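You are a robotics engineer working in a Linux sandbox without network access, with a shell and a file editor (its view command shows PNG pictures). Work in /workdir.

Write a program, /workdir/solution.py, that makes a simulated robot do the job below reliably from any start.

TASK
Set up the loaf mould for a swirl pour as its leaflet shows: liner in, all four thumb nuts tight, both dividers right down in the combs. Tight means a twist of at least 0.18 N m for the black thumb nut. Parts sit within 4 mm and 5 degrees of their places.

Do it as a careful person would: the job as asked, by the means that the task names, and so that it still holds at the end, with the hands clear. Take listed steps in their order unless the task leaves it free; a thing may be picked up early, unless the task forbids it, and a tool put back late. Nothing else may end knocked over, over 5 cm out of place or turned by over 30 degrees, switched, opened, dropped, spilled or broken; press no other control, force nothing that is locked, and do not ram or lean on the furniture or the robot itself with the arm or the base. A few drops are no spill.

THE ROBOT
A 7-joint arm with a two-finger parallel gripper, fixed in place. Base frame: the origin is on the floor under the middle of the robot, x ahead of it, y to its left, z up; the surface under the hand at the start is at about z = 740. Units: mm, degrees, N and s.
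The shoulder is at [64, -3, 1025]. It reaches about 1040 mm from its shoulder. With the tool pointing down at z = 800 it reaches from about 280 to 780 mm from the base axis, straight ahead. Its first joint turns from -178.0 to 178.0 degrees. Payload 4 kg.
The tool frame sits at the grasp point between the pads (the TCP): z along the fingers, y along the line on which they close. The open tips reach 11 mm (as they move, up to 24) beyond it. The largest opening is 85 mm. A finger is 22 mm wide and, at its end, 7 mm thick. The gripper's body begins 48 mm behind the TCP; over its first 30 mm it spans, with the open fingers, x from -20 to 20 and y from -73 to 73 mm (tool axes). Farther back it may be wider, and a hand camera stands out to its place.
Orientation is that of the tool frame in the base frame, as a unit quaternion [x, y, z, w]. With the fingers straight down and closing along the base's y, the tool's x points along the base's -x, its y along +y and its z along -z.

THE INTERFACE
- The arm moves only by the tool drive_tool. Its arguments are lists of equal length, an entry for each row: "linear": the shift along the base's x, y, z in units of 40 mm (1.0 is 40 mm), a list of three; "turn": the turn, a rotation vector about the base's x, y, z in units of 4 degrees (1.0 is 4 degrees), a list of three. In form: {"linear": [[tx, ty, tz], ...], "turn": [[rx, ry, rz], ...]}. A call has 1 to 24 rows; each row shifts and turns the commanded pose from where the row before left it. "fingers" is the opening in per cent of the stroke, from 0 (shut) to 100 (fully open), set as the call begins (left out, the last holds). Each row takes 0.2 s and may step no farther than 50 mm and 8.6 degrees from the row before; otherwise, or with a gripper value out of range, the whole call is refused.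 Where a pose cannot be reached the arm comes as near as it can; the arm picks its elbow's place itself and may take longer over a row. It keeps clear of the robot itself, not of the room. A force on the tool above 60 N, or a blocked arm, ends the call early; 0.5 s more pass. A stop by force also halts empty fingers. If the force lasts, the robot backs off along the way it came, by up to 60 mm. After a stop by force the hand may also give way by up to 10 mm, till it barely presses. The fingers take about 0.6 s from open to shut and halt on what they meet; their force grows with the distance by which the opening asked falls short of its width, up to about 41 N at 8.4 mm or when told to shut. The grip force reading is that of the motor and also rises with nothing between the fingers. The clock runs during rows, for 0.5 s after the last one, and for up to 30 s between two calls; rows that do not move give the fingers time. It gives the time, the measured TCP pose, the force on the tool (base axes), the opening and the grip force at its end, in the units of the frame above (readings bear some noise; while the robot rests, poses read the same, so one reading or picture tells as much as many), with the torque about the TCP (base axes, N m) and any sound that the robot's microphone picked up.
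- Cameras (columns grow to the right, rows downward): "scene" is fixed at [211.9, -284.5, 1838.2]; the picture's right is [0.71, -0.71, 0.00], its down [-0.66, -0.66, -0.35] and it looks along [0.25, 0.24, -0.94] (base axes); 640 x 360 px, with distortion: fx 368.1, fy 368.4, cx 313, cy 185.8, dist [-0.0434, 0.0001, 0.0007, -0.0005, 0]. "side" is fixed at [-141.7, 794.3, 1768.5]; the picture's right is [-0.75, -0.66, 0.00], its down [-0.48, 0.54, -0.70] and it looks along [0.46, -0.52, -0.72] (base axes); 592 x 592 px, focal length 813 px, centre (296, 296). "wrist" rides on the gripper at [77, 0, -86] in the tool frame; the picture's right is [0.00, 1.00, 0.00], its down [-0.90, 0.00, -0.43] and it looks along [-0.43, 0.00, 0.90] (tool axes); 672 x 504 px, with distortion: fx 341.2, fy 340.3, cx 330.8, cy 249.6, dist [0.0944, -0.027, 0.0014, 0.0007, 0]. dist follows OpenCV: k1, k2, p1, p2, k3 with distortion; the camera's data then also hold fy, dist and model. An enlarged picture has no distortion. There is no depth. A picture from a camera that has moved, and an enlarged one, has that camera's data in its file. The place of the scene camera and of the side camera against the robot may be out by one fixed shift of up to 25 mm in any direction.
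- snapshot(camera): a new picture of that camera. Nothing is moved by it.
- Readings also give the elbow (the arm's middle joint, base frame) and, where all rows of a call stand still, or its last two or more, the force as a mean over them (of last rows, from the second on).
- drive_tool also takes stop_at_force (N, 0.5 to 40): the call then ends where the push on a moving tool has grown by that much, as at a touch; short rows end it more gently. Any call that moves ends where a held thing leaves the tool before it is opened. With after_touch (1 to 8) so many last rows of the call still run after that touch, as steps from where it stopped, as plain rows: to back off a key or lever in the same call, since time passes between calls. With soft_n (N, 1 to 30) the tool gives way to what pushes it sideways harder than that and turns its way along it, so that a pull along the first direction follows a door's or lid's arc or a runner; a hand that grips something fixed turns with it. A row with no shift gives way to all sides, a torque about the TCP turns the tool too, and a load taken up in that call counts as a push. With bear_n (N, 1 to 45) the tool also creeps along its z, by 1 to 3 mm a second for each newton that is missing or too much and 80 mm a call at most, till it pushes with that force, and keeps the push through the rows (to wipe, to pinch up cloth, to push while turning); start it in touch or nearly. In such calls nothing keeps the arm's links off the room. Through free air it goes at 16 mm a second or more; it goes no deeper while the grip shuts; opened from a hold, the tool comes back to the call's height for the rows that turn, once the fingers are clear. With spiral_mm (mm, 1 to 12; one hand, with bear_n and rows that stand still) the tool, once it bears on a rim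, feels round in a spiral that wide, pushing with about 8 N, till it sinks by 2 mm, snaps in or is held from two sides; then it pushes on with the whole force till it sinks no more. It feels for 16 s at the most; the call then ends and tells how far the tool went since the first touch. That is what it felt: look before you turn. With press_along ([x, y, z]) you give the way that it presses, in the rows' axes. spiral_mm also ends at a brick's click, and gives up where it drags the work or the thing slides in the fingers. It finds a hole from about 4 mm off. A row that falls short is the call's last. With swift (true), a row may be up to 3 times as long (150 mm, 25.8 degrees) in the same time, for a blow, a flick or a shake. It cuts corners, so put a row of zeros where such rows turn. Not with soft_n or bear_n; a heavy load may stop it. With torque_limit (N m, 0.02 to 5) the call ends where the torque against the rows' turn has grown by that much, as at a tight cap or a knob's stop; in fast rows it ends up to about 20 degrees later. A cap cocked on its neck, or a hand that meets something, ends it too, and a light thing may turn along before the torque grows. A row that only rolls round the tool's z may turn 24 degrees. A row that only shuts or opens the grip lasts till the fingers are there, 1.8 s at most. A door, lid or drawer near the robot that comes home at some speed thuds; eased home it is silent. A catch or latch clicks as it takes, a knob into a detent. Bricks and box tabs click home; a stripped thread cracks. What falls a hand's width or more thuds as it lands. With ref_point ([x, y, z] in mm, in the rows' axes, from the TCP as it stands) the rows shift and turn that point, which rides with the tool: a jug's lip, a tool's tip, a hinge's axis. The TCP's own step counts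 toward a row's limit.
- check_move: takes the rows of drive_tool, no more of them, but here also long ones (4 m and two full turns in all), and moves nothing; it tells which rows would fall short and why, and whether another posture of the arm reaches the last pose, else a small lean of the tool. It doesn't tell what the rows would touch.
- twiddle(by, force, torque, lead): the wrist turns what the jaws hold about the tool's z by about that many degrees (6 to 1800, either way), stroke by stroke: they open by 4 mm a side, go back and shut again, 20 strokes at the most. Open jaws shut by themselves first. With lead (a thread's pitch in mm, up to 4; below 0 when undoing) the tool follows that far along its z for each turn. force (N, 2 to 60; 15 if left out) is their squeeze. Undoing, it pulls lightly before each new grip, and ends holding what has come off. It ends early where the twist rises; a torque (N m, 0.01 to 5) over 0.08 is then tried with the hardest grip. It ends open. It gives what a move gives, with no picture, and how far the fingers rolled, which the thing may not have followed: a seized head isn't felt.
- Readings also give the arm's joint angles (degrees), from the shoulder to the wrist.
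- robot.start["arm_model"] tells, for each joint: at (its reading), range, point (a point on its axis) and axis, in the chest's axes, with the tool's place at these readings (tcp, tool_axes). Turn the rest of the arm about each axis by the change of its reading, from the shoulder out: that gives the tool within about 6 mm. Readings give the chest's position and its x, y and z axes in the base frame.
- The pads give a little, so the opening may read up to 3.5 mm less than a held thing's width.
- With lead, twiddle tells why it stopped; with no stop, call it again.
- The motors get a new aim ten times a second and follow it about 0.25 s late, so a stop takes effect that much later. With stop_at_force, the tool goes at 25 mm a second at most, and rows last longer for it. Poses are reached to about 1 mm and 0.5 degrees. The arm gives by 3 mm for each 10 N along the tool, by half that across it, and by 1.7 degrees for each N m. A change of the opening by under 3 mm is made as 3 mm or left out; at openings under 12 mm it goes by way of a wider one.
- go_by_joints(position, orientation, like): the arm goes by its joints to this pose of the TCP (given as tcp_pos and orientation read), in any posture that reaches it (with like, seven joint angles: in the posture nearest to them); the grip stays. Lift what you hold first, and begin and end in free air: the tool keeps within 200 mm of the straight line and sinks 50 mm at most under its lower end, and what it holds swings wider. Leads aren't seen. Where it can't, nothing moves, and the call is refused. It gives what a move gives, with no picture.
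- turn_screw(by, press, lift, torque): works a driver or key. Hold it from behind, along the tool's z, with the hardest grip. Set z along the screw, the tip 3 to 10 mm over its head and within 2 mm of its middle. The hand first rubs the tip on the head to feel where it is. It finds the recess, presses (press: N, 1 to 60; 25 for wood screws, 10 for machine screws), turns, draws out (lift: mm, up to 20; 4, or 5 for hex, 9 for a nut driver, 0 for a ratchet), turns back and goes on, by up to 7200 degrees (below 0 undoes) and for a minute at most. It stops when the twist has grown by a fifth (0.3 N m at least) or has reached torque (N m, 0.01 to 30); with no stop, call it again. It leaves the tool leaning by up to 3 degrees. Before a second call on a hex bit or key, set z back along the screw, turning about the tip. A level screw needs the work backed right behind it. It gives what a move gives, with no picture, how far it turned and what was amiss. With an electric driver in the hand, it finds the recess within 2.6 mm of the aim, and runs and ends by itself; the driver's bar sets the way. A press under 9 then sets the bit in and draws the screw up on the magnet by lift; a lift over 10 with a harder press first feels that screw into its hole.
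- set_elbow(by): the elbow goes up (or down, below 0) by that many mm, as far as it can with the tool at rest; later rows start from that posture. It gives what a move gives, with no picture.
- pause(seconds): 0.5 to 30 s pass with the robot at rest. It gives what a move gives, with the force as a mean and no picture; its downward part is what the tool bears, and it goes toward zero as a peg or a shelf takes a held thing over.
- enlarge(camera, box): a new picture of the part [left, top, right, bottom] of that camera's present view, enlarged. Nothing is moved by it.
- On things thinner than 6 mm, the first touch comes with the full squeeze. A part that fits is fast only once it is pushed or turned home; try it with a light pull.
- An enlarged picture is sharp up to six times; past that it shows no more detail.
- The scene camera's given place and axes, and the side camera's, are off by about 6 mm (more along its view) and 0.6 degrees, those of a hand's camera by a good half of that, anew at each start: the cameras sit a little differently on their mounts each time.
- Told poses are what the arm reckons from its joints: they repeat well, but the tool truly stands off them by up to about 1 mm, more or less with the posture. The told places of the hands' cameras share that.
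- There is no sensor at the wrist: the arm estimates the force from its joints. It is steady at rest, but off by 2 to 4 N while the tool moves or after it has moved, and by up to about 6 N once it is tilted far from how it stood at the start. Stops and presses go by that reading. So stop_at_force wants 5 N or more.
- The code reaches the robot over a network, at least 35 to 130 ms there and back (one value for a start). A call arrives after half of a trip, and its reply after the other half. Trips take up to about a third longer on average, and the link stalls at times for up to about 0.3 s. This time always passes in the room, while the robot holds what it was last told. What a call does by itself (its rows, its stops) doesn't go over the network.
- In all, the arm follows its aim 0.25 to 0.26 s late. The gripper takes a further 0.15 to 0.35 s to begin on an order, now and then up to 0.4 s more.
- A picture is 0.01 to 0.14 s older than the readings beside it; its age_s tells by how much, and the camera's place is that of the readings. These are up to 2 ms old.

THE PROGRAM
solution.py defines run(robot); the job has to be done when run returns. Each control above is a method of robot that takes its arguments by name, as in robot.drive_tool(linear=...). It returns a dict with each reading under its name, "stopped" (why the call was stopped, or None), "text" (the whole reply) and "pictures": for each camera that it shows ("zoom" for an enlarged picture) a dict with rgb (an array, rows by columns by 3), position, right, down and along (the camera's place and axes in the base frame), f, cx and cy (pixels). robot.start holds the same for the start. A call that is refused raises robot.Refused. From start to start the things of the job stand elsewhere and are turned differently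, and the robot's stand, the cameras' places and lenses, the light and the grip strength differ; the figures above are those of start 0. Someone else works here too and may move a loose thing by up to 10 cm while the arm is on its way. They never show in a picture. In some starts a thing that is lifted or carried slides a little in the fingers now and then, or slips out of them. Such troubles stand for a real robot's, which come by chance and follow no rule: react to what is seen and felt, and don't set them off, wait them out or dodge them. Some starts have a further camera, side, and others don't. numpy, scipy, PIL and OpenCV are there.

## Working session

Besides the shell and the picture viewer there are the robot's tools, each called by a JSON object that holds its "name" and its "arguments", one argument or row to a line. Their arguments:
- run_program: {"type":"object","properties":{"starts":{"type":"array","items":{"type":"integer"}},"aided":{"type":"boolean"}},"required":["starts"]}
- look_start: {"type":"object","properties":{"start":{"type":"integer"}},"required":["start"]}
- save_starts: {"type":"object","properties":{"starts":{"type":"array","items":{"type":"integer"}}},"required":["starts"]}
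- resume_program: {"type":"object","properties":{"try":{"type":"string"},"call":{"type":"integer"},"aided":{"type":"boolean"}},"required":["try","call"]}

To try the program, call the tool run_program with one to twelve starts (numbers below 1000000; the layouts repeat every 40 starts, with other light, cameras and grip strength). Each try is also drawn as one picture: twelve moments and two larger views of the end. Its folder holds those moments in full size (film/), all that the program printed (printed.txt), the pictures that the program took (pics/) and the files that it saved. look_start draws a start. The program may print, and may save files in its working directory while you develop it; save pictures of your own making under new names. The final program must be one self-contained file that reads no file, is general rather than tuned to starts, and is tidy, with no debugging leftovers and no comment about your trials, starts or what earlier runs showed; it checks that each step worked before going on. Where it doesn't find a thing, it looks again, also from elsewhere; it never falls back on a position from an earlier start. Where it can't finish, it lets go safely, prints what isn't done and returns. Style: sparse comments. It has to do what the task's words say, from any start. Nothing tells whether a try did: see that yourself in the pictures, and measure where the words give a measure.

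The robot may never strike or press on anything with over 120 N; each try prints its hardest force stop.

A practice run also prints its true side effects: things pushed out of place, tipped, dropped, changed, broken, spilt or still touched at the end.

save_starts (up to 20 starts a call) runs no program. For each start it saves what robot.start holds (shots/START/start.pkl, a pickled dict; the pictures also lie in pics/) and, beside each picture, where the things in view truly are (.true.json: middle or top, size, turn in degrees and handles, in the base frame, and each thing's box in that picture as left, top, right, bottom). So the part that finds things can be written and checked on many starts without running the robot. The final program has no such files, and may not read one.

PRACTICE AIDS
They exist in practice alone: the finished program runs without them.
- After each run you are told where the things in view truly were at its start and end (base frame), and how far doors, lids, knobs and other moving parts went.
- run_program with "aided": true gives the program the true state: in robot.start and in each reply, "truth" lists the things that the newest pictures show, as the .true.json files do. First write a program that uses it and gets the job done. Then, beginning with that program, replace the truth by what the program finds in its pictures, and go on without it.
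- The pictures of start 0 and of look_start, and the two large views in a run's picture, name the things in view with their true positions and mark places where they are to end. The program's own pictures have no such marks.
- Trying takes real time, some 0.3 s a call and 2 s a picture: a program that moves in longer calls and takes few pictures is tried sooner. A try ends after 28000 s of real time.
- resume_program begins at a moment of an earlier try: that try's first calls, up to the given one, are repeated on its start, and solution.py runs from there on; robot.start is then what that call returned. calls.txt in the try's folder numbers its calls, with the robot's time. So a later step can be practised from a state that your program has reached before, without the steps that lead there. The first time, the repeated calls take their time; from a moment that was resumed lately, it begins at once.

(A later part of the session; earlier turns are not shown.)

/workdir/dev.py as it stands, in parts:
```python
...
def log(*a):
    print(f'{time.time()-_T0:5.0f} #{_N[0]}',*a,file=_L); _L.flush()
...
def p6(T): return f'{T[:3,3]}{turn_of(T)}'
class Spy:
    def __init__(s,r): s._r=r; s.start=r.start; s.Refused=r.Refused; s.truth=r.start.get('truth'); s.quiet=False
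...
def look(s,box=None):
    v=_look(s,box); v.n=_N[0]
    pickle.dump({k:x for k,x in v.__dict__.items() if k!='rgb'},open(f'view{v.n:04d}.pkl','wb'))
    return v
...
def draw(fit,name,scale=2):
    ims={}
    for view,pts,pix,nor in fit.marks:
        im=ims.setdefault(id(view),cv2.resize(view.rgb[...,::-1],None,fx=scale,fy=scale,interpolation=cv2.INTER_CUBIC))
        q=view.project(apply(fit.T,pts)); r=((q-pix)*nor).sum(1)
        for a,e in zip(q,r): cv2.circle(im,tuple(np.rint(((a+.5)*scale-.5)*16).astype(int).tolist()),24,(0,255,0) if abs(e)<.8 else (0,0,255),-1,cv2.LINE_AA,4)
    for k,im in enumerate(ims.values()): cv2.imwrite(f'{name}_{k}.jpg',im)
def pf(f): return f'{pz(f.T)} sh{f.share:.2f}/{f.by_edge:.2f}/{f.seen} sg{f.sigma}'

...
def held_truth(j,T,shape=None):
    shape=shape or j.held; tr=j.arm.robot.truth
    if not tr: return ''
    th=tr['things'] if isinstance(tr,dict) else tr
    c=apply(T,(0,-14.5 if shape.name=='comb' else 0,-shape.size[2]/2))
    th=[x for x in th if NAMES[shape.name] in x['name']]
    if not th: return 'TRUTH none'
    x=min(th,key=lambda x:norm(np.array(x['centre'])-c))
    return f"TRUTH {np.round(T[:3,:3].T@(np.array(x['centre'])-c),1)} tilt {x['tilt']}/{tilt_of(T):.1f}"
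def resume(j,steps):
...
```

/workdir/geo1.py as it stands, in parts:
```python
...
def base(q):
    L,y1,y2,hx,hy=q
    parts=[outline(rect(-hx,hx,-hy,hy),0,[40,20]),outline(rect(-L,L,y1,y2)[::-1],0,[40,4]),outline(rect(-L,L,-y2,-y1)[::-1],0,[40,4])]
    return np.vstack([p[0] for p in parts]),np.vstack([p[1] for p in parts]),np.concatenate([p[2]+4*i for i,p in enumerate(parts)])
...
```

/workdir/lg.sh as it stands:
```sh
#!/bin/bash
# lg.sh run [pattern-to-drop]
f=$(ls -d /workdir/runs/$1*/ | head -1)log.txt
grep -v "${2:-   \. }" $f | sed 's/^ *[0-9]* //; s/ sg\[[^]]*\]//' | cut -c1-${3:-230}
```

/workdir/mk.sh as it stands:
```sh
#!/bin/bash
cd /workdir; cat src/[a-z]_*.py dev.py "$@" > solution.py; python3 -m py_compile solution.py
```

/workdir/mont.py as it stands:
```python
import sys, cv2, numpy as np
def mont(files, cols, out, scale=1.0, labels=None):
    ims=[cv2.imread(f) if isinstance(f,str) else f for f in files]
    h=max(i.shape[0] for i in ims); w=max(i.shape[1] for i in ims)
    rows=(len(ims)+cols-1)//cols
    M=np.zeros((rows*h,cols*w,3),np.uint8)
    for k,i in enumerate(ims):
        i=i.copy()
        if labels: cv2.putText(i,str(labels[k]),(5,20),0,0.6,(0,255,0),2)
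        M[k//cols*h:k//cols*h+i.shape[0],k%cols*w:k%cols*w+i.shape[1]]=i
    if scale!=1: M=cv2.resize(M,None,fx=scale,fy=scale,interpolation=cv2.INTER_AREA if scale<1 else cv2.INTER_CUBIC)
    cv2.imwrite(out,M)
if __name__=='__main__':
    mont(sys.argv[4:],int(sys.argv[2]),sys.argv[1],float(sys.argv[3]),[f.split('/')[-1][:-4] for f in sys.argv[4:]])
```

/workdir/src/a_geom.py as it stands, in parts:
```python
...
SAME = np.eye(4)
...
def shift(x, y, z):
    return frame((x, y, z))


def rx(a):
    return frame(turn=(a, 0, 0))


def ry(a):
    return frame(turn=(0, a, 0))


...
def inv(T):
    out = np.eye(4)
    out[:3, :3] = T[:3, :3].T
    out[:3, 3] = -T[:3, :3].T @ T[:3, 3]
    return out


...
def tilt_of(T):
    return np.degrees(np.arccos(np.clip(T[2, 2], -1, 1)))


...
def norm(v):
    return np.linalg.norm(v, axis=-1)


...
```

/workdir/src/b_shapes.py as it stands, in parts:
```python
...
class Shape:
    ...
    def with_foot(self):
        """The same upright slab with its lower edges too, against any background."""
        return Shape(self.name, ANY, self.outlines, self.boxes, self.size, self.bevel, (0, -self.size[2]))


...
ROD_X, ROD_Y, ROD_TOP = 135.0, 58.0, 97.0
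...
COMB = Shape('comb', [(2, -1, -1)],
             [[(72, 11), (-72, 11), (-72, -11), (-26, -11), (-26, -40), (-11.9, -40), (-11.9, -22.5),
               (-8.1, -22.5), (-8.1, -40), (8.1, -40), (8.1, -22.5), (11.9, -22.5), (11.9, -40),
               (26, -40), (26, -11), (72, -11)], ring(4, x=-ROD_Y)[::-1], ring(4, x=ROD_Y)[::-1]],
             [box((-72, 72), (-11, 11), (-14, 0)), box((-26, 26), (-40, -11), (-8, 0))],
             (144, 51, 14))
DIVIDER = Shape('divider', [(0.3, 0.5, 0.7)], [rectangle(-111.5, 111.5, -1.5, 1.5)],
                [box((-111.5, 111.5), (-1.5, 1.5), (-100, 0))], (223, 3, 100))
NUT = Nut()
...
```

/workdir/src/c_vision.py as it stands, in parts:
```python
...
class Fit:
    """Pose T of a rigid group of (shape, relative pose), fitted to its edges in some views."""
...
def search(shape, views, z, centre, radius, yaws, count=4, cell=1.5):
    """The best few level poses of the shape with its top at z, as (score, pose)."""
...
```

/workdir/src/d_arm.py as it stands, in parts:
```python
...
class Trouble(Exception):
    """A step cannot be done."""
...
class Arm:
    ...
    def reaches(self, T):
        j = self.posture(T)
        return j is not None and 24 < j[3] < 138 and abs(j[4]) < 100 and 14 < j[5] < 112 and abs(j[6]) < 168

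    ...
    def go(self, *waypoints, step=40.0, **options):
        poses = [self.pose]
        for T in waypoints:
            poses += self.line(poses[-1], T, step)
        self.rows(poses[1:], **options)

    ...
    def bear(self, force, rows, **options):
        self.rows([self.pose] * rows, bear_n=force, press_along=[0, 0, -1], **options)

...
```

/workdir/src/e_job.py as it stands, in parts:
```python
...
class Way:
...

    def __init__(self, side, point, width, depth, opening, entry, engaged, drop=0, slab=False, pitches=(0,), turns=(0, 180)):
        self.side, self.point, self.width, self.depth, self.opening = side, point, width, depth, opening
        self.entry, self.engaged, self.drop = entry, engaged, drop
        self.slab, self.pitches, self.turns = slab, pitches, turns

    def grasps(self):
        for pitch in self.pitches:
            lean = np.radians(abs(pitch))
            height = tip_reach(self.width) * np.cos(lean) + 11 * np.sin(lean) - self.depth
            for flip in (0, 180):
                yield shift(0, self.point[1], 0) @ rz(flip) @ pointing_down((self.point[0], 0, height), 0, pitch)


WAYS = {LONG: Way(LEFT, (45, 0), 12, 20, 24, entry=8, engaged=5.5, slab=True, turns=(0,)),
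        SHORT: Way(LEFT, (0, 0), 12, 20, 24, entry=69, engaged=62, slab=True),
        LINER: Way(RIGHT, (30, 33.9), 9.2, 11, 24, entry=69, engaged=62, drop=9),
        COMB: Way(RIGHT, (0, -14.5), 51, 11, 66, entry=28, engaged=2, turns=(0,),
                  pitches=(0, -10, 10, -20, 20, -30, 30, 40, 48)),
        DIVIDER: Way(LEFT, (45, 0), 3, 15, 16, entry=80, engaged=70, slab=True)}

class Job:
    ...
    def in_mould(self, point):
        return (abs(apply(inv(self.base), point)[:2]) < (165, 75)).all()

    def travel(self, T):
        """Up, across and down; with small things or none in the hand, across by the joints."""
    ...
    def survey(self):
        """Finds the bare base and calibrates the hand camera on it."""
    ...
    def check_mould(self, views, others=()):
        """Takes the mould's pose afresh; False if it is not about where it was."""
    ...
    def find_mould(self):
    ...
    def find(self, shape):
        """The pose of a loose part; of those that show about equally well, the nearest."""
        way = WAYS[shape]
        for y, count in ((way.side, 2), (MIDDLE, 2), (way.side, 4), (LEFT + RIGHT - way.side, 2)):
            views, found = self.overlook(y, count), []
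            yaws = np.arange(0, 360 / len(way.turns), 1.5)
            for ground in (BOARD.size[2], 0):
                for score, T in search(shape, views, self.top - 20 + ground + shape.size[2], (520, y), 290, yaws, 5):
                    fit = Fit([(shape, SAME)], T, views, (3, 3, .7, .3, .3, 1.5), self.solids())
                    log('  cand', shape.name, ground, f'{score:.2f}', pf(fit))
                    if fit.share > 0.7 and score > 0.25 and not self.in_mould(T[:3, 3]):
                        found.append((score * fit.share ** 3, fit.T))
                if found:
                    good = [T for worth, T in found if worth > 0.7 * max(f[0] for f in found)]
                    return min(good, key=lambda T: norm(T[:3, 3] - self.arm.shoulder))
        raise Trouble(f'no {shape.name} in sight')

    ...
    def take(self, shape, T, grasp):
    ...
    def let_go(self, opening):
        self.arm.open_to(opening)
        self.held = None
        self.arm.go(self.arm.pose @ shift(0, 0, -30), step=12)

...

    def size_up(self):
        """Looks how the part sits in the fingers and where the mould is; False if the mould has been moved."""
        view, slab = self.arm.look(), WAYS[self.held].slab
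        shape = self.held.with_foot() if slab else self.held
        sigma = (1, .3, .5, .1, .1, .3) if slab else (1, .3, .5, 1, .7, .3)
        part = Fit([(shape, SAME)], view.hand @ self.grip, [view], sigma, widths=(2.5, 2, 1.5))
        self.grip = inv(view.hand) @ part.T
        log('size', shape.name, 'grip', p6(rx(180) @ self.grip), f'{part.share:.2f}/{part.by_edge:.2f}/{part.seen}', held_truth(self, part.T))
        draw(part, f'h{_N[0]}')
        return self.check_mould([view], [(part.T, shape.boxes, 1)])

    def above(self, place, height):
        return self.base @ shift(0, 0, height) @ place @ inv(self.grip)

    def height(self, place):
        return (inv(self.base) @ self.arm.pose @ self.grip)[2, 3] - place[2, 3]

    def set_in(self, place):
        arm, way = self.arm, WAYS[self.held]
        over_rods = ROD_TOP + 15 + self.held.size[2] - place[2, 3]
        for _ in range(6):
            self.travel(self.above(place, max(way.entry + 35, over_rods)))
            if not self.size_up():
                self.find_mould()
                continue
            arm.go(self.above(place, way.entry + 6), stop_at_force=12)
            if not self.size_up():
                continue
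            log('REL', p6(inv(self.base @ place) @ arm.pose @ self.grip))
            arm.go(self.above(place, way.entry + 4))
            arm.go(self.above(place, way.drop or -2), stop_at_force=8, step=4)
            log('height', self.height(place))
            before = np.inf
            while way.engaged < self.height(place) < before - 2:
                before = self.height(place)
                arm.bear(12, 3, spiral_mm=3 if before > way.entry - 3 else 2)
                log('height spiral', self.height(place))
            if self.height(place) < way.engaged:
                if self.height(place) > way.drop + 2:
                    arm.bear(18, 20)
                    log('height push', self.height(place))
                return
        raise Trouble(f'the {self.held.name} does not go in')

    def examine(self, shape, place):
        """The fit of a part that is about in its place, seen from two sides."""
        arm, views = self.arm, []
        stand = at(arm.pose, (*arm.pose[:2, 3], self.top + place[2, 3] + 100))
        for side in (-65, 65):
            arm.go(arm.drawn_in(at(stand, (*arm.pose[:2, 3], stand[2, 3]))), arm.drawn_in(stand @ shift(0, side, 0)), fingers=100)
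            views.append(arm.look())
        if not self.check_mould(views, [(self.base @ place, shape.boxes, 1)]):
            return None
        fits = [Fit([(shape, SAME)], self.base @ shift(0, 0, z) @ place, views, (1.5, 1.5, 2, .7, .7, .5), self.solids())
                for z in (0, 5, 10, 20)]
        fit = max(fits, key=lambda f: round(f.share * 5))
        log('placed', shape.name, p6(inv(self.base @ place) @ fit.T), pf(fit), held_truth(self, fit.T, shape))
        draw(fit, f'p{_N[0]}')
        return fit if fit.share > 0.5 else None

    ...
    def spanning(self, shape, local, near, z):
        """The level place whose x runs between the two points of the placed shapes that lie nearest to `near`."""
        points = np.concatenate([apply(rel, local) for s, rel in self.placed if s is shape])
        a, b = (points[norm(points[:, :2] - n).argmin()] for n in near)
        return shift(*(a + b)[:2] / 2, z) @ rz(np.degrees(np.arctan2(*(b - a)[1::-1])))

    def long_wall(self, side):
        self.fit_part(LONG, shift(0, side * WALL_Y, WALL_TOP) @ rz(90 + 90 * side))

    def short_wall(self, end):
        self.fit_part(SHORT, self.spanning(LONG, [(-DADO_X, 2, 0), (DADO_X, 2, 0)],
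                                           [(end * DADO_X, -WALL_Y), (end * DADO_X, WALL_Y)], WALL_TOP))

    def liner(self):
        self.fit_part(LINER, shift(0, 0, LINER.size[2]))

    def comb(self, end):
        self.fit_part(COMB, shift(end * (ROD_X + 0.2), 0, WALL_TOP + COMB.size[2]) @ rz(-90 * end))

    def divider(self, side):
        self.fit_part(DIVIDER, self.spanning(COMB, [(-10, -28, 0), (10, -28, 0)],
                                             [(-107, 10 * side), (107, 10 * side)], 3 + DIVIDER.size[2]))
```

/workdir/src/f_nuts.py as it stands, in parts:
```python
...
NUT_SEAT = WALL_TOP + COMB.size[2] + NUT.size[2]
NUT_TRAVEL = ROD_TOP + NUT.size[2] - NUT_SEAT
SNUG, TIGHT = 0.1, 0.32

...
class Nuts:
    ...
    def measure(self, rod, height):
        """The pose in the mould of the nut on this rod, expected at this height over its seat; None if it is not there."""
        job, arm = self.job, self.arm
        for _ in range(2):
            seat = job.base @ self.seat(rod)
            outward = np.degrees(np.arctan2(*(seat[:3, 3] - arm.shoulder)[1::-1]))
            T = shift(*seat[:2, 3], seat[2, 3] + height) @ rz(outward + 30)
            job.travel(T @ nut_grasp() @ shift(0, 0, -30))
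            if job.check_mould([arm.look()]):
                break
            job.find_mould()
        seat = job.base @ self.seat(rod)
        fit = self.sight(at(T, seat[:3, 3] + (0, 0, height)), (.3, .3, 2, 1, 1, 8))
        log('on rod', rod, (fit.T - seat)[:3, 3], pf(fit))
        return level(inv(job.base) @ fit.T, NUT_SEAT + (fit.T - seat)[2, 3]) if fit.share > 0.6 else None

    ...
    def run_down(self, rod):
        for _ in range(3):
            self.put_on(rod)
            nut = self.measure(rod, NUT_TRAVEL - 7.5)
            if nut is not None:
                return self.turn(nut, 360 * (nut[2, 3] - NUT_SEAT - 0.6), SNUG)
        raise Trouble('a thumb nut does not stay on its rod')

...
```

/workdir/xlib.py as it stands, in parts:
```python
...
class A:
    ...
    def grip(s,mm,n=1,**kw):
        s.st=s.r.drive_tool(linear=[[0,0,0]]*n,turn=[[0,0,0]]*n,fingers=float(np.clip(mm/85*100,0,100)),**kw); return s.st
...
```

```bash
cd /workdir && for s in 25 45; do ./lg.sh 027_start$s 'cand\|  mould\|SAVE' 220 | grep -B3 SLIPPED | sed 's/ F .* g / g /; s/ j [-0-9 ]*//' | cut -c1-170; done; ./lg.sh 027_start47 'cand\|  mould\|SAVE' 220 | sed -n '/^#14[0-9]/,/^#173/p' | grep -v '   \. \(go_by\|drive\)' | head; grep -h 'held ' runs/027*/log.txt | grep -v SAVE | python3 -c "
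import sys,re,numpy as np
for l in sys.stdin:
    m=re.search(r'held \[(.*?)\]\[(.*?)\].*sh([\d.]+)',l)
    v=np.array(m.group(1).split(),float);r=np.array(m.group(2).split(),float)
    if abs(v).max()>1.5 or abs(r[:2]).max()>3 or float(m.group(3))<.8: print(v,r,m.group(3),l[l.index('TRUTH'):].strip())
"; python3 mont.py v/a.jpg 2 0.8 runs/027_start47/pics/$(ls runs/027_start47/pics | grep png | tail -2 | head -1) runs/027_start22/pics/$(ls runs/027_start22/pics | grep 'png' | tail -6 | head -1); ls runs/027_start47/pics | tail -3
```

```text
#47    . drive 1 [0. 0. 0.] {'fingers': 0.0} t 72.9 p 551.6 250.5 831.3 g 11.9 24.9
#48    . drive 3 [ 0.  0. 30.] {} t 74.0 p 552.1 250.9 861.4 g 11.9 24.7
#49    . drive 16 [  -1.2  -326.75   90.31] {} t 75.8 p 551.7 189.7 962.3 g 0.0 19.1heard: thud stopped in row 6: the held thing left the tool; the commande
#49 SLIPPED long wall
#70    . drive 1 [0. 0. 0.] {'fingers': 0.0} t 116.0 p 570.1 275.3 832.5 g 12.2 41.9
#71    . drive 3 [ 0.  0. 30.] {} t 117.2 p 570.2 275.6 861.7 g 12.2 41.4
#72    . drive 16 [ -37.7  -450.73   91.05] {} t 118.6 p 567.5 257.6 962.9 g 0.0 30.1stopped in row 4: the held thing left the tool; the commande
#72 SLIPPED long wall
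--
#446 held [ 0.37 -0.04  0.1 ][ 0.54 -0.01 -0.01] [612.91 -567.31 795.85 y-5.49 t0.61] sh0.92/0.93/36 TRUTH [-0.9 -0.8  0.7] tilt 0/0.6
#447    . drive 4 [-19.97  20.08 151.13] {} t 1018.3 p 588.8 -543.3 960.1 g 27.5 41.7
#448    . go_by 0  {} t 1019.9 p 633.8 -471.7 962.9 g 0.0 32.5heard: thud stopped: the held thing left the tool; the commanded pose is
#448 SLIPPED nut
#141 size short wall grip [-0.42  0.15 -3.36][0.   0.04 0.03] 0.75/0.75/28 TRUTH [0.4 0.7 0.1] tilt 1/0.1
#141 REL [-0.09  0.32 75.56][ 0.12 -0.02  0.19]
#143 height 0.16211272504105523
#151 placed short wall [-0.53 -0.15  0.13][-0.02 -0.73 -0.11] [528.15 -108.43 829.17 y-1.61 t0.76] sh1.00/1.00/80 TRUTH [-0.6  0.5 -0.7] tilt 0/0.8
#162 hover short wall [458.07 436.97 819.60 y179.90 t0.03] sh0.24/0.19/42
#173 hover short wall [640.03 253.49 819.68 y178.53 t0.11] sh0.86/0.90/42
213_wrist.png
216_wrist.json
216_wrist.pngTraceback (most recent call last):
  File "<string>", line 5, in <module>
    v=np.array(m.group(1).split(),float);r=np.array(m.group(2).split(),float)
               ^^^^^^^
AttributeError: 'NoneType' object has no attribute 'group'
```

View /workdir/v/a.jpg

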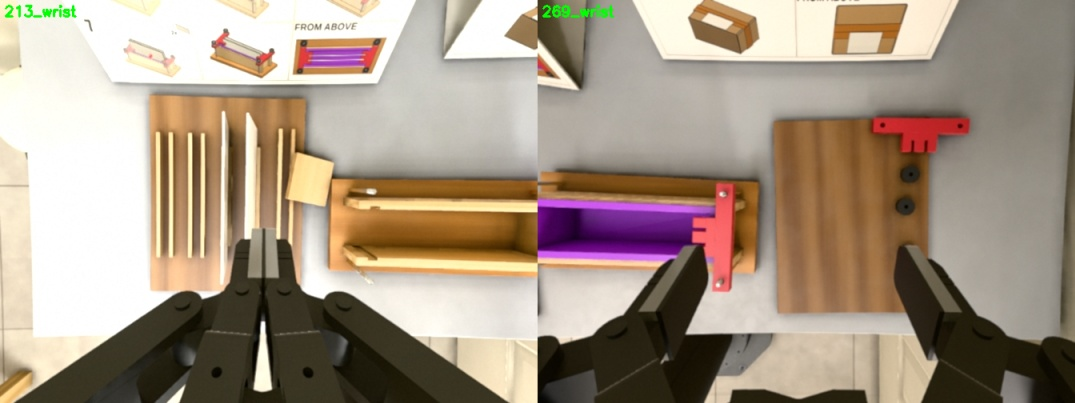

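```bash
cd /workdir && python3 - <<'EOF'
s=open('src/e_job.py').read()
s=s.replace('''    def __init__(self, side, point, width, depth, opening, entry, engaged, drop=0, slab=False, pitches=(0,), turns=(0, 180)):
        self.side, self.point, self.width, self.depth, self.opening = side, point, width, depth, opening
        self.entry, self.engaged, self.drop = entry, engaged, drop
''','''    def __init__(self, side, point, width, depth, opening, entry, engaged, drop=0, ledge=0, slab=False,
                 pitches=(0,), turns=(0, 180)):
        self.side, self.point, self.width, self.depth, self.opening = side, point, width, depth, opening
        self.entry, self.engaged, self.drop, self.ledge = entry, engaged, drop, ledge
''')
s=s.replace("entry=8, engaged=5.5, slab=True","entry=8, engaged=5.5, ledge=22, slab=True")
s=s.replace("entry=80, engaged=70, slab=True","entry=80, engaged=4, ledge=10, slab=True")
s=s.replace("if fit.share > 0.7 and score > 0.25 and not self.in_mould(T[:3, 3]):","if fit.share > 0.5 and score * fit.share > 0.3 and not self.in_mould(T[:3, 3]):")
a=s.index('    def size_up(self):'); b=s.index('    def above(self')
s=s[:a]+'''    def size_up(self, levelled=False):
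        """Looks how the part sits in the fingers and where the mould is; False if the mould has been moved."""
        view, slab = self.arm.look(), WAYS[self.held].slab
        shape = self.held.with_foot() if slab else self.held
        sigma = (1, .3, .1 if levelled else .7, .1, .05, .3) if slab else (1, .3, .7, 1, 1.5, .3)
        slides = [(x, z, pitch) for x in np.arange(-6, 6.1, 1.2 if slab else 3)
                  for z in ((0,) if levelled else (0, -2.5, -5, -8)) for pitch in ((0,) if slab else (0, -5, 5))]
        part = None
        for x, z, pitch in sorted(slides, key=lambda slide: norm(np.array(slide))):
            fit = Fit([(shape, SAME)], view.hand @ self.grip @ shift(x, 0, z) @ ry(pitch), [view], sigma,
                      widths=(2.5, 2, 1.5) if slab else (6, 3, 2, 1.5))
            if part is None or fit.by_edge > part.by_edge + 0.1:
                part = fit
            if part.by_edge > 0.8:
                break
        self.grip = inv(view.hand) @ part.T
        log('size', shape.name, 'grip', p6(rx(180) @ self.grip), f'{part.share:.2f}/{part.by_edge:.2f}/{part.seen}', held_truth(self, part.T))
        draw(part, f'h{_N[0]}')
        return self.check_mould([view], [(part.T, shape.boxes, 1)])

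'''+s[b:]
a=s.index('    def set_in(self, place):'); b=s.index('    def examine(self')
s=s[:a]+'''    def level_off(self, place):
        """Rests the held slab on the ledge beside its slot, which undoes any sag and tells how low it hangs."""
        arm, way = self.arm, WAYS[self.held]
        ledge = shift(0, -np.sign(place[1, 3]) * way.ledge, 0) @ place
        arm.go(self.above(ledge, self.height(place)))
        arm.go(self.above(ledge, way.entry - 10), stop_at_force=8, step=4)
        log('ledge', self.height(place) - way.entry)
        if arm.stopped:
            part = arm.pose @ self.grip
            part = part @ ry(np.degrees(np.arcsin(part[2, 0])))
            self.grip = inv(arm.pose) @ shift(0, 0, way.entry - self.height(place)) @ part
        arm.go(self.above(ledge, way.entry + 6))

    def hook_in(self, place):
        """Lowers one corner of a divider into its comb and slides it home there, which leaves the other all the play."""
        end, entry = np.sign(self.grip[0, 0]), WAYS[DIVIDER].entry
        pivot = shift(end * DIVIDER.size[0] / 2, 0, 15 - DIVIDER.size[2])
        poses = [self.above(place @ shift(end * x, 0, 0) @ pivot @ ry(end * tilt) @ inv(pivot), entry + z)
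                 for x, z, tilt in ((-3, 4, 5), (-3, -15, 5), (2, -15, 5), (2.2, -15, 3), (2.4, -15, 1),
                                    (2.5, -15, -1), (0.7, -20, 0))]
        self.arm.go(poses[0], step=4)
        self.arm.go(*poses[1:], step=2, stop_at_force=12)

    def set_in(self, place):
        arm, way = self.arm, WAYS[self.held]
        over_rods = ROD_TOP + 20 + self.held.size[2] - place[2, 3]
        for _ in range(7):
            self.travel(self.above(place, max(way.entry + 45, over_rods)))
            if not self.size_up():
                self.find_mould()
                continue
            if way.ledge:
                self.level_off(place)
            arm.go(self.above(place, way.entry + 6), stop_at_force=12)
            if not self.size_up(way.ledge > 0):
                continue
            log('REL', p6(inv(self.base @ place) @ arm.pose @ self.grip))
            if self.held is DIVIDER:
                self.hook_in(place)
            else:
                arm.go(self.above(place, way.entry + 4))
            if not arm.stopped:
                arm.go(self.above(place, way.drop or -2), stop_at_force=8, step=4)
            log('height', self.height(place))
            before = np.inf
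            while self.held is not DIVIDER and way.engaged < self.height(place) < before - 2:
                before = self.height(place)
                arm.bear(12, 3, spiral_mm=3 if before > way.entry - 3 else 2)
                log('height spiral', self.height(place))
            if self.height(place) < way.engaged:
                if self.height(place) > way.drop + 2:
                    arm.bear(18, 20)
                    log('height push', self.height(place))
                return
        raise Trouble(f'the {self.held.name} does not go in')

'''+s[b:]
open('src/e_job.py','w').write(s)
s=open('src/f_nuts.py').read()
s=s.replace("nut = self.measure(rod, NUT_TRAVEL - 7.5)","nut = self.measure(rod, THREAD + 0.5)")
s=s.replace("360 * (nut[2, 3] - NUT_SEAT - 0.6), SNUG)","360 * (THREAD - 0.5), SNUG)")
s=s.replace("SNUG, TIGHT = 0.1, 0.32","THREAD = 6.0\nSNUG, TIGHT = 0.1, 0.32")
s=s.replace("log('on rod', rod, (fit.T - seat)[:3, 3], pf(fit))","log('on rod', rod, (fit.T - seat)[:3, 3], pf(fit), held_truth(job, fit.T, NUT))")
open('src/f_nuts.py','w').write(s)
s=open('dev.py').read()
s=s.replace('''tilt {x['tilt']}/{tilt_of(T):.1f}"''','''tilt {x['tilt']}/{tilt_of(T):.1f} yaw {x['yaw']}"''')
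open('dev.py','w').write(s)
EOF
cat > e15.py <<'EOF'
def run(robot):
    robot=Spy(robot); job=Job(robot); arm=job.arm
    try:
        job.survey(); job.long_wall(-1); job.long_wall(1); job.short_wall(-1); job.short_wall(1); job.liner(); job.comb(-1); job.comb(1)
        job.divider(-1); job.divider(1)
        for k in range(4):
            shape,place=job.placed.pop(7)
            place=job.spanning(COMB, [(-10, -28, 0), (10, -28, 0)],[(-107, place[1,3]), (107, place[1,3])], 103)
            g=list(WAYS[DIVIDER].grasps()); T=job.base@place
            g=[x for x in g if arm.reaches(T@x)]; g=g[(k//2)%len(g)]
            if not job.take(DIVIDER,T,g): break
            job.set_in(place); job.let_go(16); fit=job.examine(DIVIDER,place)
            job.placed.append((DIVIDER,place))
            if not fit: break
    except (Trouble,Slipped) as e: log('TROUBLE',repr(e)); print(repr(e))
EOF
./mk.sh e15.py; grep -h ' cand ' runs/027*/log.txt | python3 -c "
import sys,re,collections
d=collections.defaultdict(list)
for l in sys.stdin:
    m=re.search(r'cand (.*?) (\d+) ([-\d.]+) \[.*sh([\d.]+)/([\d.]+)/(\d+)',l)
    sc,sh=float(m.group(3)),float(m.group(4))
    if sh>.5 and sc*sh>.2: d[m.group(1)].append((round(sc*sh,2),sh))
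for k,v in d.items():
    v.sort(); print(k,len(v),' '.join(f'{a}/{b}' for a,b in v[:60:2]))
"
```

```text
long wall 43 0.2/0.51 0.21/0.51 0.21/0.52 0.21/0.56 0.23/0.58 0.49/0.98 0.5/0.91 0.5/0.98 0.61/0.94 0.63/0.9 0.65/0.93 0.67/0.98 0.67/1.0 0.7/1.0 0.71/0.97 0.72/1.0 0.73/1.0 0.74/1.0 0.75/0.98 0.76/0.97 0.77/0.98 0.78/1.0
short wall 88 0.27/0.52 0.28/0.55 0.29/0.52 0.29/0.56 0.3/0.52 0.31/0.52 0.31/0.55 0.32/0.57 0.32/0.61 0.32/0.62 0.33/0.62 0.33/0.62 0.36/0.62 0.36/0.67 0.38/0.71 0.39/0.75 0.4/0.71 0.41/0.69 0.43/0.79 0.44/0.6 0.44/0.74 0.45/0.79 0.45/0.79 0.46/0.79 0.46/0.83 0.48/0.81 0.51/0.69 0.54/0.81 0.55/0.73 0.56/0.75
liner 9 0.68/0.96 0.76/0.99 0.79/0.96 0.81/0.97 0.82/0.99
comb 30 0.21/0.79 0.52/0.63 0.54/0.66 0.63/0.77 0.66/0.82 0.69/0.85 0.71/0.85 0.73/0.88 0.74/0.89 0.75/0.87 0.75/0.88 0.75/0.89 0.75/0.9 0.76/0.88 0.76/0.91
divider 41 0.21/0.53 0.22/0.59 0.23/0.78 0.25/0.57 0.25/0.64 0.35/0.91 0.39/0.54 0.4/0.95 0.42/0.93 0.43/0.95 0.52/0.8 0.59/0.86 0.63/0.96 0.63/0.99 0.64/0.99 0.65/0.99 0.69/0.91 0.69/1.0 0.7/1.0 0.76/0.99 0.82/1.0
```

```bash
cd /workdir && ls && wc -l src/*.py dev.py e15.py && cat mk.sh && cat e15.py
```

```text
__pycache__
cal.py
dev.py
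e1.py
e10.py
e11.py
e12.py
e13.py
e14.py
e15.py
e2.py
e3.py
e4.py
e5.py
e6.py
e7.py
e8.py
e9.py
geo1.py
ld.py
lg.sh
mk.sh
mont.py
old3
pics
plot.py
runs
shots
solution.py
src
st.py
start0
t1.py
t2.py
t3.py
t4.py
t5.py
t6.py
tru.py
v
vt.py
xlib.py
   93 src/a_geom.py
  123 src/b_shapes.py
  265 src/c_vision.py
  136 src/d_arm.py
  333 src/e_job.py
  299 src/f_nuts.py
   30 src/g_run.py
   59 dev.py
   15 e15.py
 1353 total
#!/bin/bash
cd /workdir; cat src/[a-z]_*.py dev.py "$@" > solution.py; python3 -m py_compile solution.py
def run(robot):
    robot=Spy(robot); job=Job(robot); arm=job.arm
    try:
        job.survey(); job.long_wall(-1); job.long_wall(1); job.short_wall(-1); job.short_wall(1); job.liner(); job.comb(-1); job.comb(1)
        job.divider(-1); job.divider(1)
        for k in range(4):
            shape,place=job.placed.pop(7)
            place=job.spanning(COMB, [(-10, -28, 0), (10, -28, 0)],[(-107, place[1,3]), (107, place[1,3])], 103)
            g=list(WAYS[DIVIDER].grasps()); T=job.base@place
            g=[x for x in g if arm.reaches(T@x)]; g=g[(k//2)%len(g)]
            if not job.take(DIVIDER,T,g): break
            job.set_in(place); job.let_go(16); fit=job.examine(DIVIDER,place)
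            job.placed.append((DIVIDER,place))
            if not fit: break
    except (Trouble,Slipped) as e: log('TROUBLE',repr(e)); print(repr(e))
```

```bash
cd /workdir && cat src/e_job.py
```

```text
# ---------------------------------------------------------------- the mould

CLEAR_Z = 885.0
LEFT, MIDDLE, RIGHT = 260, -60, -390
ON_TABLE = (3, 3, .3, .05, .05, 1)


class Way:
    """How a kind of part is taken and set in; heights are over its seat."""

    def __init__(self, side, point, width, depth, opening, entry, engaged, drop=0, ledge=0, slab=False,
                 pitches=(0,), turns=(0, 180)):
        self.side, self.point, self.width, self.depth, self.opening = side, point, width, depth, opening
        self.entry, self.engaged, self.drop, self.ledge = entry, engaged, drop, ledge
        self.slab, self.pitches, self.turns = slab, pitches, turns

    def grasps(self):
        for pitch in self.pitches:
            lean = np.radians(abs(pitch))
            height = tip_reach(self.width) * np.cos(lean) + 11 * np.sin(lean) - self.depth
            for flip in (0, 180):
                yield shift(0, self.point[1], 0) @ rz(flip) @ pointing_down((self.point[0], 0, height), 0, pitch)


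WAYS = {LONG: Way(LEFT, (45, 0), 12, 20, 24, entry=8, engaged=5.5, ledge=22, slab=True, turns=(0,)),
        SHORT: Way(LEFT, (0, 0), 12, 20, 24, entry=69, engaged=62, slab=True),
        LINER: Way(RIGHT, (30, 33.9), 9.2, 11, 24, entry=69, engaged=62, drop=9),
        COMB: Way(RIGHT, (0, -14.5), 51, 11, 66, entry=28, engaged=2, turns=(0,),
                  pitches=(0, -10, 10, -20, 20, -30, 30, 40, 48)),
        DIVIDER: Way(LEFT, (45, 0), 3, 15, 16, entry=80, engaged=4, ledge=10, slab=True)}


class Job:
    def __init__(self, robot):
        self.arm = Arm(robot)
        self.base, self.top, self.placed = None, TABLE_Z + 20, []
        self.held, self.grip, self.source = None, SAME, None
        self.vacant = None

    def mould(self):
        return [(BASE, SAME)] + self.placed

    def solids(self):
        return [(self.base @ rel, shape.boxes, 0.0) for shape, rel in self.mould()]

    def in_mould(self, point):
        return (abs(apply(inv(self.base), point)[:2]) < (165, 75)).all()

    def travel(self, T):
        """Up, across and down; with small things or none in the hand, across by the joints."""
        arm = self.arm
        askew = abs(arm.reply['joint angles'][2]) > 15 and self.held in (None, NUT)
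        if askew or norm((T - arm.pose)[:2, 3]) > 15 or norm(turn_of(T @ inv(arm.pose))) > 20:
            z = CLEAR_Z + (75 if self.held in (None, NUT) else max(self.held.size[2], 25))
            z += 40 * (max(slant(arm.pose), slant(T)) > 34)
            up, over = [arm.drawn_in(at(P, (*P[:2, 3], max(P[2, 3], z)))) for P in (arm.pose, T)]
            if self.held not in (None, NUT):
                return arm.go(up, over, T)
            if norm((up - arm.pose)[:3, 3]) > 5:
                arm.go(up)
            arm.swing(over)
        if norm((T - arm.pose)[:3, 3]) > 2 or norm(turn_of(T @ inv(arm.pose))) > 2:
            arm.go(T)

    def overlook(self, y, count=2):
        views = []
        for x, aside, pitch in ((560, 30, 22), (380, -30, 18), (420, 30, 0), (490, -50, 24))[:count]:
            self.travel(self.arm.drawn_in(pointing_down((x, y + aside, 1090), 0, pitch)))
            views.append(self.arm.look())
        return views

    def survey(self):
        """Finds the bare base and calibrates the hand camera on it."""
        arm = self.arm
        for x, aside in ((440, 0), (400, 80), (480, -80)):
            self.travel(pointing_down((x, MIDDLE + aside, 1150), 0, 25.5))
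            views = [arm.look()]
            _, base = search(BASE, views, self.top, (500, MIDDLE), 250, np.arange(0, 180, 1.5), 1)[0]
            fit = Fit([(BASE, SAME)], base, views, (5, 5, 5, .3, .3, 2))
            log('base', pf(fit))
            if fit.share < 0.4:
                continue
            for y, z, yaw, pitch in ((70, 200, 90, 0), (0, 150, 90, 30), (110, 200, 0, 0), (-110, 200, 0, 0),
                                     (0, 150, -90, 30), (-70, 200, -90, 0)):
                self.travel(arm.drawn_in(pointing_down(fit.T[:3, 3] + (0, y, z), yaw, pitch)))
                views.append(arm.look())
            mend, base, share = calibrate(views, fit.T)
            log('cal', p6(mend), pz(base), share)
            if share > 0.75:
                arm.mend, self.base, self.top = mend, base, base[2, 3]
                return
        raise Trouble('the base is not in sight')

    def check_mould(self, views, others=()):
        """Takes the mould's pose afresh; False if it is not about where it was."""
        for widths in ((6, 3, 2, 1.5), (20, 12, 6, 3, 2, 1.5)):
            fit = Fit(self.mould(), level(self.base, self.top), views, ON_TABLE, others, widths)
            log('  mould', p6(inv(self.base) @ fit.T), f'{fit.share:.2f}/{fit.seen}')
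            draw(fit, f'm{_N[0]}')
            if fit.share > 0.4:
                self.base = fit.T
                return True
        return False

    def find_mould(self):
        for count in (2, 4):
            views = self.overlook(self.base[1, 3], count)
            yaws = yaw_of(self.base) + np.arange(-60, 60, 1.5)
            known = self.base
            for _, self.base in search(BASE, views, self.top, known[:2, 3], 160, yaws, 2):
                if self.check_mould(views):
                    return
            self.base = known
        raise Trouble('the mould is not in sight')

    def find(self, shape):
        """The pose of a loose part; of those that show about equally well, the nearest."""
        way = WAYS[shape]
        for y, count in ((way.side, 2), (MIDDLE, 2), (way.side, 4), (LEFT + RIGHT - way.side, 2)):
            views, found = self.overlook(y, count), []
            yaws = np.arange(0, 360 / len(way.turns), 1.5)
            for ground in (BOARD.size[2], 0):
                for score, T in search(shape, views, self.top - 20 + ground + shape.size[2], (520, y), 290, yaws, 5):
                    fit = Fit([(shape, SAME)], T, views, (3, 3, .7, .3, .3, 1.5), self.solids())
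                    log('  cand', shape.name, ground, f'{score:.2f}', pf(fit))
                    if fit.share > 0.5 and score * fit.share > 0.3 and not self.in_mould(T[:3, 3]):
                        found.append((score * fit.share ** 3, fit.T))
                if found:
                    good = [T for worth, T in found if worth > 0.7 * max(f[0] for f in found)]
                    return min(good, key=lambda T: norm(T[:3, 3] - self.arm.shoulder))
        raise Trouble(f'no {shape.name} in sight')

    def plan(self, shape, T, goal, turns):
        """The grasp, and the part's turn at its goal, that suit the arm best; None if there is none."""
        arm, options = self.arm, []
        for grasp in WAYS[shape].grasps():
            for turn in turns:
                poses = [T @ grasp, goal @ rz(turn) @ grasp]
                if all(arm.reaches(P) and arm.reaches(shift(0, 0, 40) @ P) for P in poses):
                    cost = sum(abs(arm.posture(P)[6]) for P in poses) + 30 * tilt_of(grasp @ rx(180))
                    options.append((cost, grasp, rz(turn)))
        return min(options, key=lambda o: o[0])[1:] if options else None

    def take(self, shape, T, grasp):
        arm, way = self.arm, WAYS[shape]
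        self.travel(arm.drawn_in(shift(0, 0, 70) @ T @ grasp))
        fit = Fit([(shape, SAME)], T, [arm.look()], (3, 3, .3, .2, .2, 1), self.solids(), (10, 4, 2, 1.5))
        log('hover', shape.name, pf(fit))
        draw(fit, f'f{_N[0]}')
        if fit.share < 0.5:
            return False
        arm.go(shift(0, 0, way.depth + 10) @ fit.T @ grasp, fingers=way.opening / 0.85)
        arm.go(fit.T @ grasp, stop_at_force=10)
        if not arm.stopped and arm.shut_on(way.width):
            self.held, self.grip, self.source = shape, inv(grasp), arm.pose
            if shape is LINER and self.vacant is None:
                self.vacant = level(fit.T, fit.T[2, 3] - shape.size[2])
            arm.rise(30)
            return True
        self.let_go(way.opening)
        return False

    def let_go(self, opening):
        self.arm.open_to(opening)
        self.held = None
        self.arm.go(self.arm.pose @ shift(0, 0, -30), step=12)

    def lay_down(self, hand, opening):
        self.travel(shift(0, 0, 25) @ hand)
        self.arm.go(hand, stop_at_force=10, step=4)
        self.let_go(opening)

    def fetch(self, shape, place, T=None):
        """Takes the part, by way of the liner's vacant spot if it lies too far; gives its place as it is held."""
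        way = WAYS[shape]
        for _ in range(6):
            T = self.find(shape) if T is None else T
            direct = self.plan(shape, T, self.base @ place, way.turns)
            if direct:
                if self.take(shape, T, direct[0]):
                    return place @ direct[1]
            else:
                spot = None if self.vacant is None else self.vacant @ shift(0, 0, shape.size[2])
                nearer = spot is not None and self.plan(shape, T, spot, (0, 180))
                if not nearer:
                    raise Trouble(f'the {shape.name} is out of reach')
                if self.take(shape, T, nearer[0]):
                    self.lay_down(spot @ nearer[1] @ nearer[0], way.opening)
            T = None
        raise Trouble(f'could not take the {shape.name}')

    def size_up(self, levelled=False):
        """Looks how the part sits in the fingers and where the mould is; False if the mould has been moved."""
        view, slab = self.arm.look(), WAYS[self.held].slab
        shape = self.held.with_foot() if slab else self.held
        sigma = (1, .3, .1 if levelled else .7, .1, .05, .3) if slab else (1, .3, .7, 1, 1.5, .3)
        slides = [(x, z, pitch) for x in np.arange(-6, 6.1, 1.2 if slab else 3)
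                  for z in ((0,) if levelled else (0, -2.5, -5, -8)) for pitch in ((0,) if slab else (0, -5, 5))]
        part = None
        for x, z, pitch in sorted(slides, key=lambda slide: norm(np.array(slide))):
            fit = Fit([(shape, SAME)], view.hand @ self.grip @ shift(x, 0, z) @ ry(pitch), [view], sigma,
                      widths=(2.5, 2, 1.5) if slab else (6, 3, 2, 1.5))
            if part is None or fit.by_edge > part.by_edge + 0.1:
                part = fit
            if part.by_edge > 0.8:
                break
        self.grip = inv(view.hand) @ part.T
        log('size', shape.name, 'grip', p6(rx(180) @ self.grip), f'{part.share:.2f}/{part.by_edge:.2f}/{part.seen}', held_truth(self, part.T))
        draw(part, f'h{_N[0]}')
        return self.check_mould([view], [(part.T, shape.boxes, 1)])

    def above(self, place, height):
        return self.base @ shift(0, 0, height) @ place @ inv(self.grip)

    def height(self, place):
        return (inv(self.base) @ self.arm.pose @ self.grip)[2, 3] - place[2, 3]

    def level_off(self, place):
        """Rests the held slab on the ledge beside its slot, which undoes any sag and tells how low it hangs."""
        arm, way = self.arm, WAYS[self.held]
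        ledge = shift(0, -np.sign(place[1, 3]) * way.ledge, 0) @ place
        arm.go(self.above(ledge, self.height(place)))
        arm.go(self.above(ledge, way.entry - 10), stop_at_force=8, step=4)
        log('ledge', self.height(place) - way.entry)
        if arm.stopped:
            part = arm.pose @ self.grip
            part = part @ ry(np.degrees(np.arcsin(part[2, 0])))
            self.grip = inv(arm.pose) @ shift(0, 0, way.entry - self.height(place)) @ part
        arm.go(self.above(ledge, way.entry + 6))

    def hook_in(self, place):
        """Lowers one corner of a divider into its comb and slides it home there, which leaves the other all the play."""
        end, entry = np.sign(self.grip[0, 0]), WAYS[DIVIDER].entry
        pivot = shift(end * DIVIDER.size[0] / 2, 0, 15 - DIVIDER.size[2])
        poses = [self.above(place @ shift(end * x, 0, 0) @ pivot @ ry(end * tilt) @ inv(pivot), entry + z)
                 for x, z, tilt in ((-3, 4, 5), (-3, -15, 5), (2, -15, 5), (2.2, -15, 3), (2.4, -15, 1),
                                    (2.5, -15, -1), (0.7, -20, 0))]
        self.arm.go(poses[0], step=4)
        self.arm.go(*poses[1:], step=2, stop_at_force=12)

    def set_in(self, place):
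        arm, way = self.arm, WAYS[self.held]
        over_rods = ROD_TOP + 20 + self.held.size[2] - place[2, 3]
        for _ in range(7):
            self.travel(self.above(place, max(way.entry + 45, over_rods)))
            if not self.size_up():
                self.find_mould()
                continue
            if way.ledge:
                self.level_off(place)
            arm.go(self.above(place, way.entry + 6), stop_at_force=12)
            if not self.size_up(way.ledge > 0):
                continue
            log('REL', p6(inv(self.base @ place) @ arm.pose @ self.grip))
            if self.held is DIVIDER:
                self.hook_in(place)
            else:
                arm.go(self.above(place, way.entry + 4))
            if not arm.stopped:
                arm.go(self.above(place, way.drop or -2), stop_at_force=8, step=4)
            log('height', self.height(place))
            before = np.inf
            while self.held is not DIVIDER and way.engaged < self.height(place) < before - 2:
                before = self.height(place)
                arm.bear(12, 3, spiral_mm=3 if before > way.entry - 3 else 2)
                log('height spiral', self.height(place))
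            if self.height(place) < way.engaged:
                if self.height(place) > way.drop + 2:
                    arm.bear(18, 20)
                    log('height push', self.height(place))
                return
        raise Trouble(f'the {self.held.name} does not go in')

    def examine(self, shape, place):
        """The fit of a part that is about in its place, seen from two sides."""
        arm, views = self.arm, []
        stand = at(arm.pose, (*arm.pose[:2, 3], self.top + place[2, 3] + 100))
        for side in (-65, 65):
            arm.go(arm.drawn_in(at(stand, (*arm.pose[:2, 3], stand[2, 3]))), arm.drawn_in(stand @ shift(0, side, 0)), fingers=100)
            views.append(arm.look())
        if not self.check_mould(views, [(self.base @ place, shape.boxes, 1)]):
            return None
        fits = [Fit([(shape, SAME)], self.base @ shift(0, 0, z) @ place, views, (1.5, 1.5, 2, .7, .7, .5), self.solids())
                for z in (0, 5, 10, 20)]
        fit = max(fits, key=lambda f: round(f.share * 5))
        log('placed', shape.name, p6(inv(self.base @ place) @ fit.T), pf(fit), held_truth(self, fit.T, shape))
        draw(fit, f'p{_N[0]}')
        return fit if fit.share > 0.5 else None

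    def fit_part(self, shape, place):
        way, T = WAYS[shape], None
        for _ in range(4):
            try:
                place = self.fetch(shape, place, T)
                save(self, f'held{len(self.placed)}')
                self.set_in(place)
            except Slipped:
                log('SLIPPED', shape.name)
                self.held, T = None, None
                self.arm.pause(2)
                continue
            self.let_go(way.opening)
            fit = self.examine(shape, place)
            T = fit and fit.T
            if fit and norm(apply(T, shape.points) - apply(self.base @ place, shape.points)).max() < 3:
                self.placed.append((shape, level(inv(self.base) @ T, place[2, 3])))
                save(self, f'done{len(self.placed)}')
                return
        raise Trouble(f'the {shape.name} does not stay in its place')

    def spanning(self, shape, local, near, z):
        """The level place whose x runs between the two points of the placed shapes that lie nearest to `near`."""
        points = np.concatenate([apply(rel, local) for s, rel in self.placed if s is shape])
        a, b = (points[norm(points[:, :2] - n).argmin()] for n in near)
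        return shift(*(a + b)[:2] / 2, z) @ rz(np.degrees(np.arctan2(*(b - a)[1::-1])))

    def long_wall(self, side):
        self.fit_part(LONG, shift(0, side * WALL_Y, WALL_TOP) @ rz(90 + 90 * side))

    def short_wall(self, end):
        self.fit_part(SHORT, self.spanning(LONG, [(-DADO_X, 2, 0), (DADO_X, 2, 0)],
                                           [(end * DADO_X, -WALL_Y), (end * DADO_X, WALL_Y)], WALL_TOP))

    def liner(self):
        self.fit_part(LINER, shift(0, 0, LINER.size[2]))

    def comb(self, end):
        self.fit_part(COMB, shift(end * (ROD_X + 0.2), 0, WALL_TOP + COMB.size[2]) @ rz(-90 * end))

    def divider(self, side):
        self.fit_part(DIVIDER, self.spanning(COMB, [(-10, -28, 0), (10, -28, 0)],
                                             [(-107, 10 * side), (107, 10 * side)], 3 + DIVIDER.size[2]))
```

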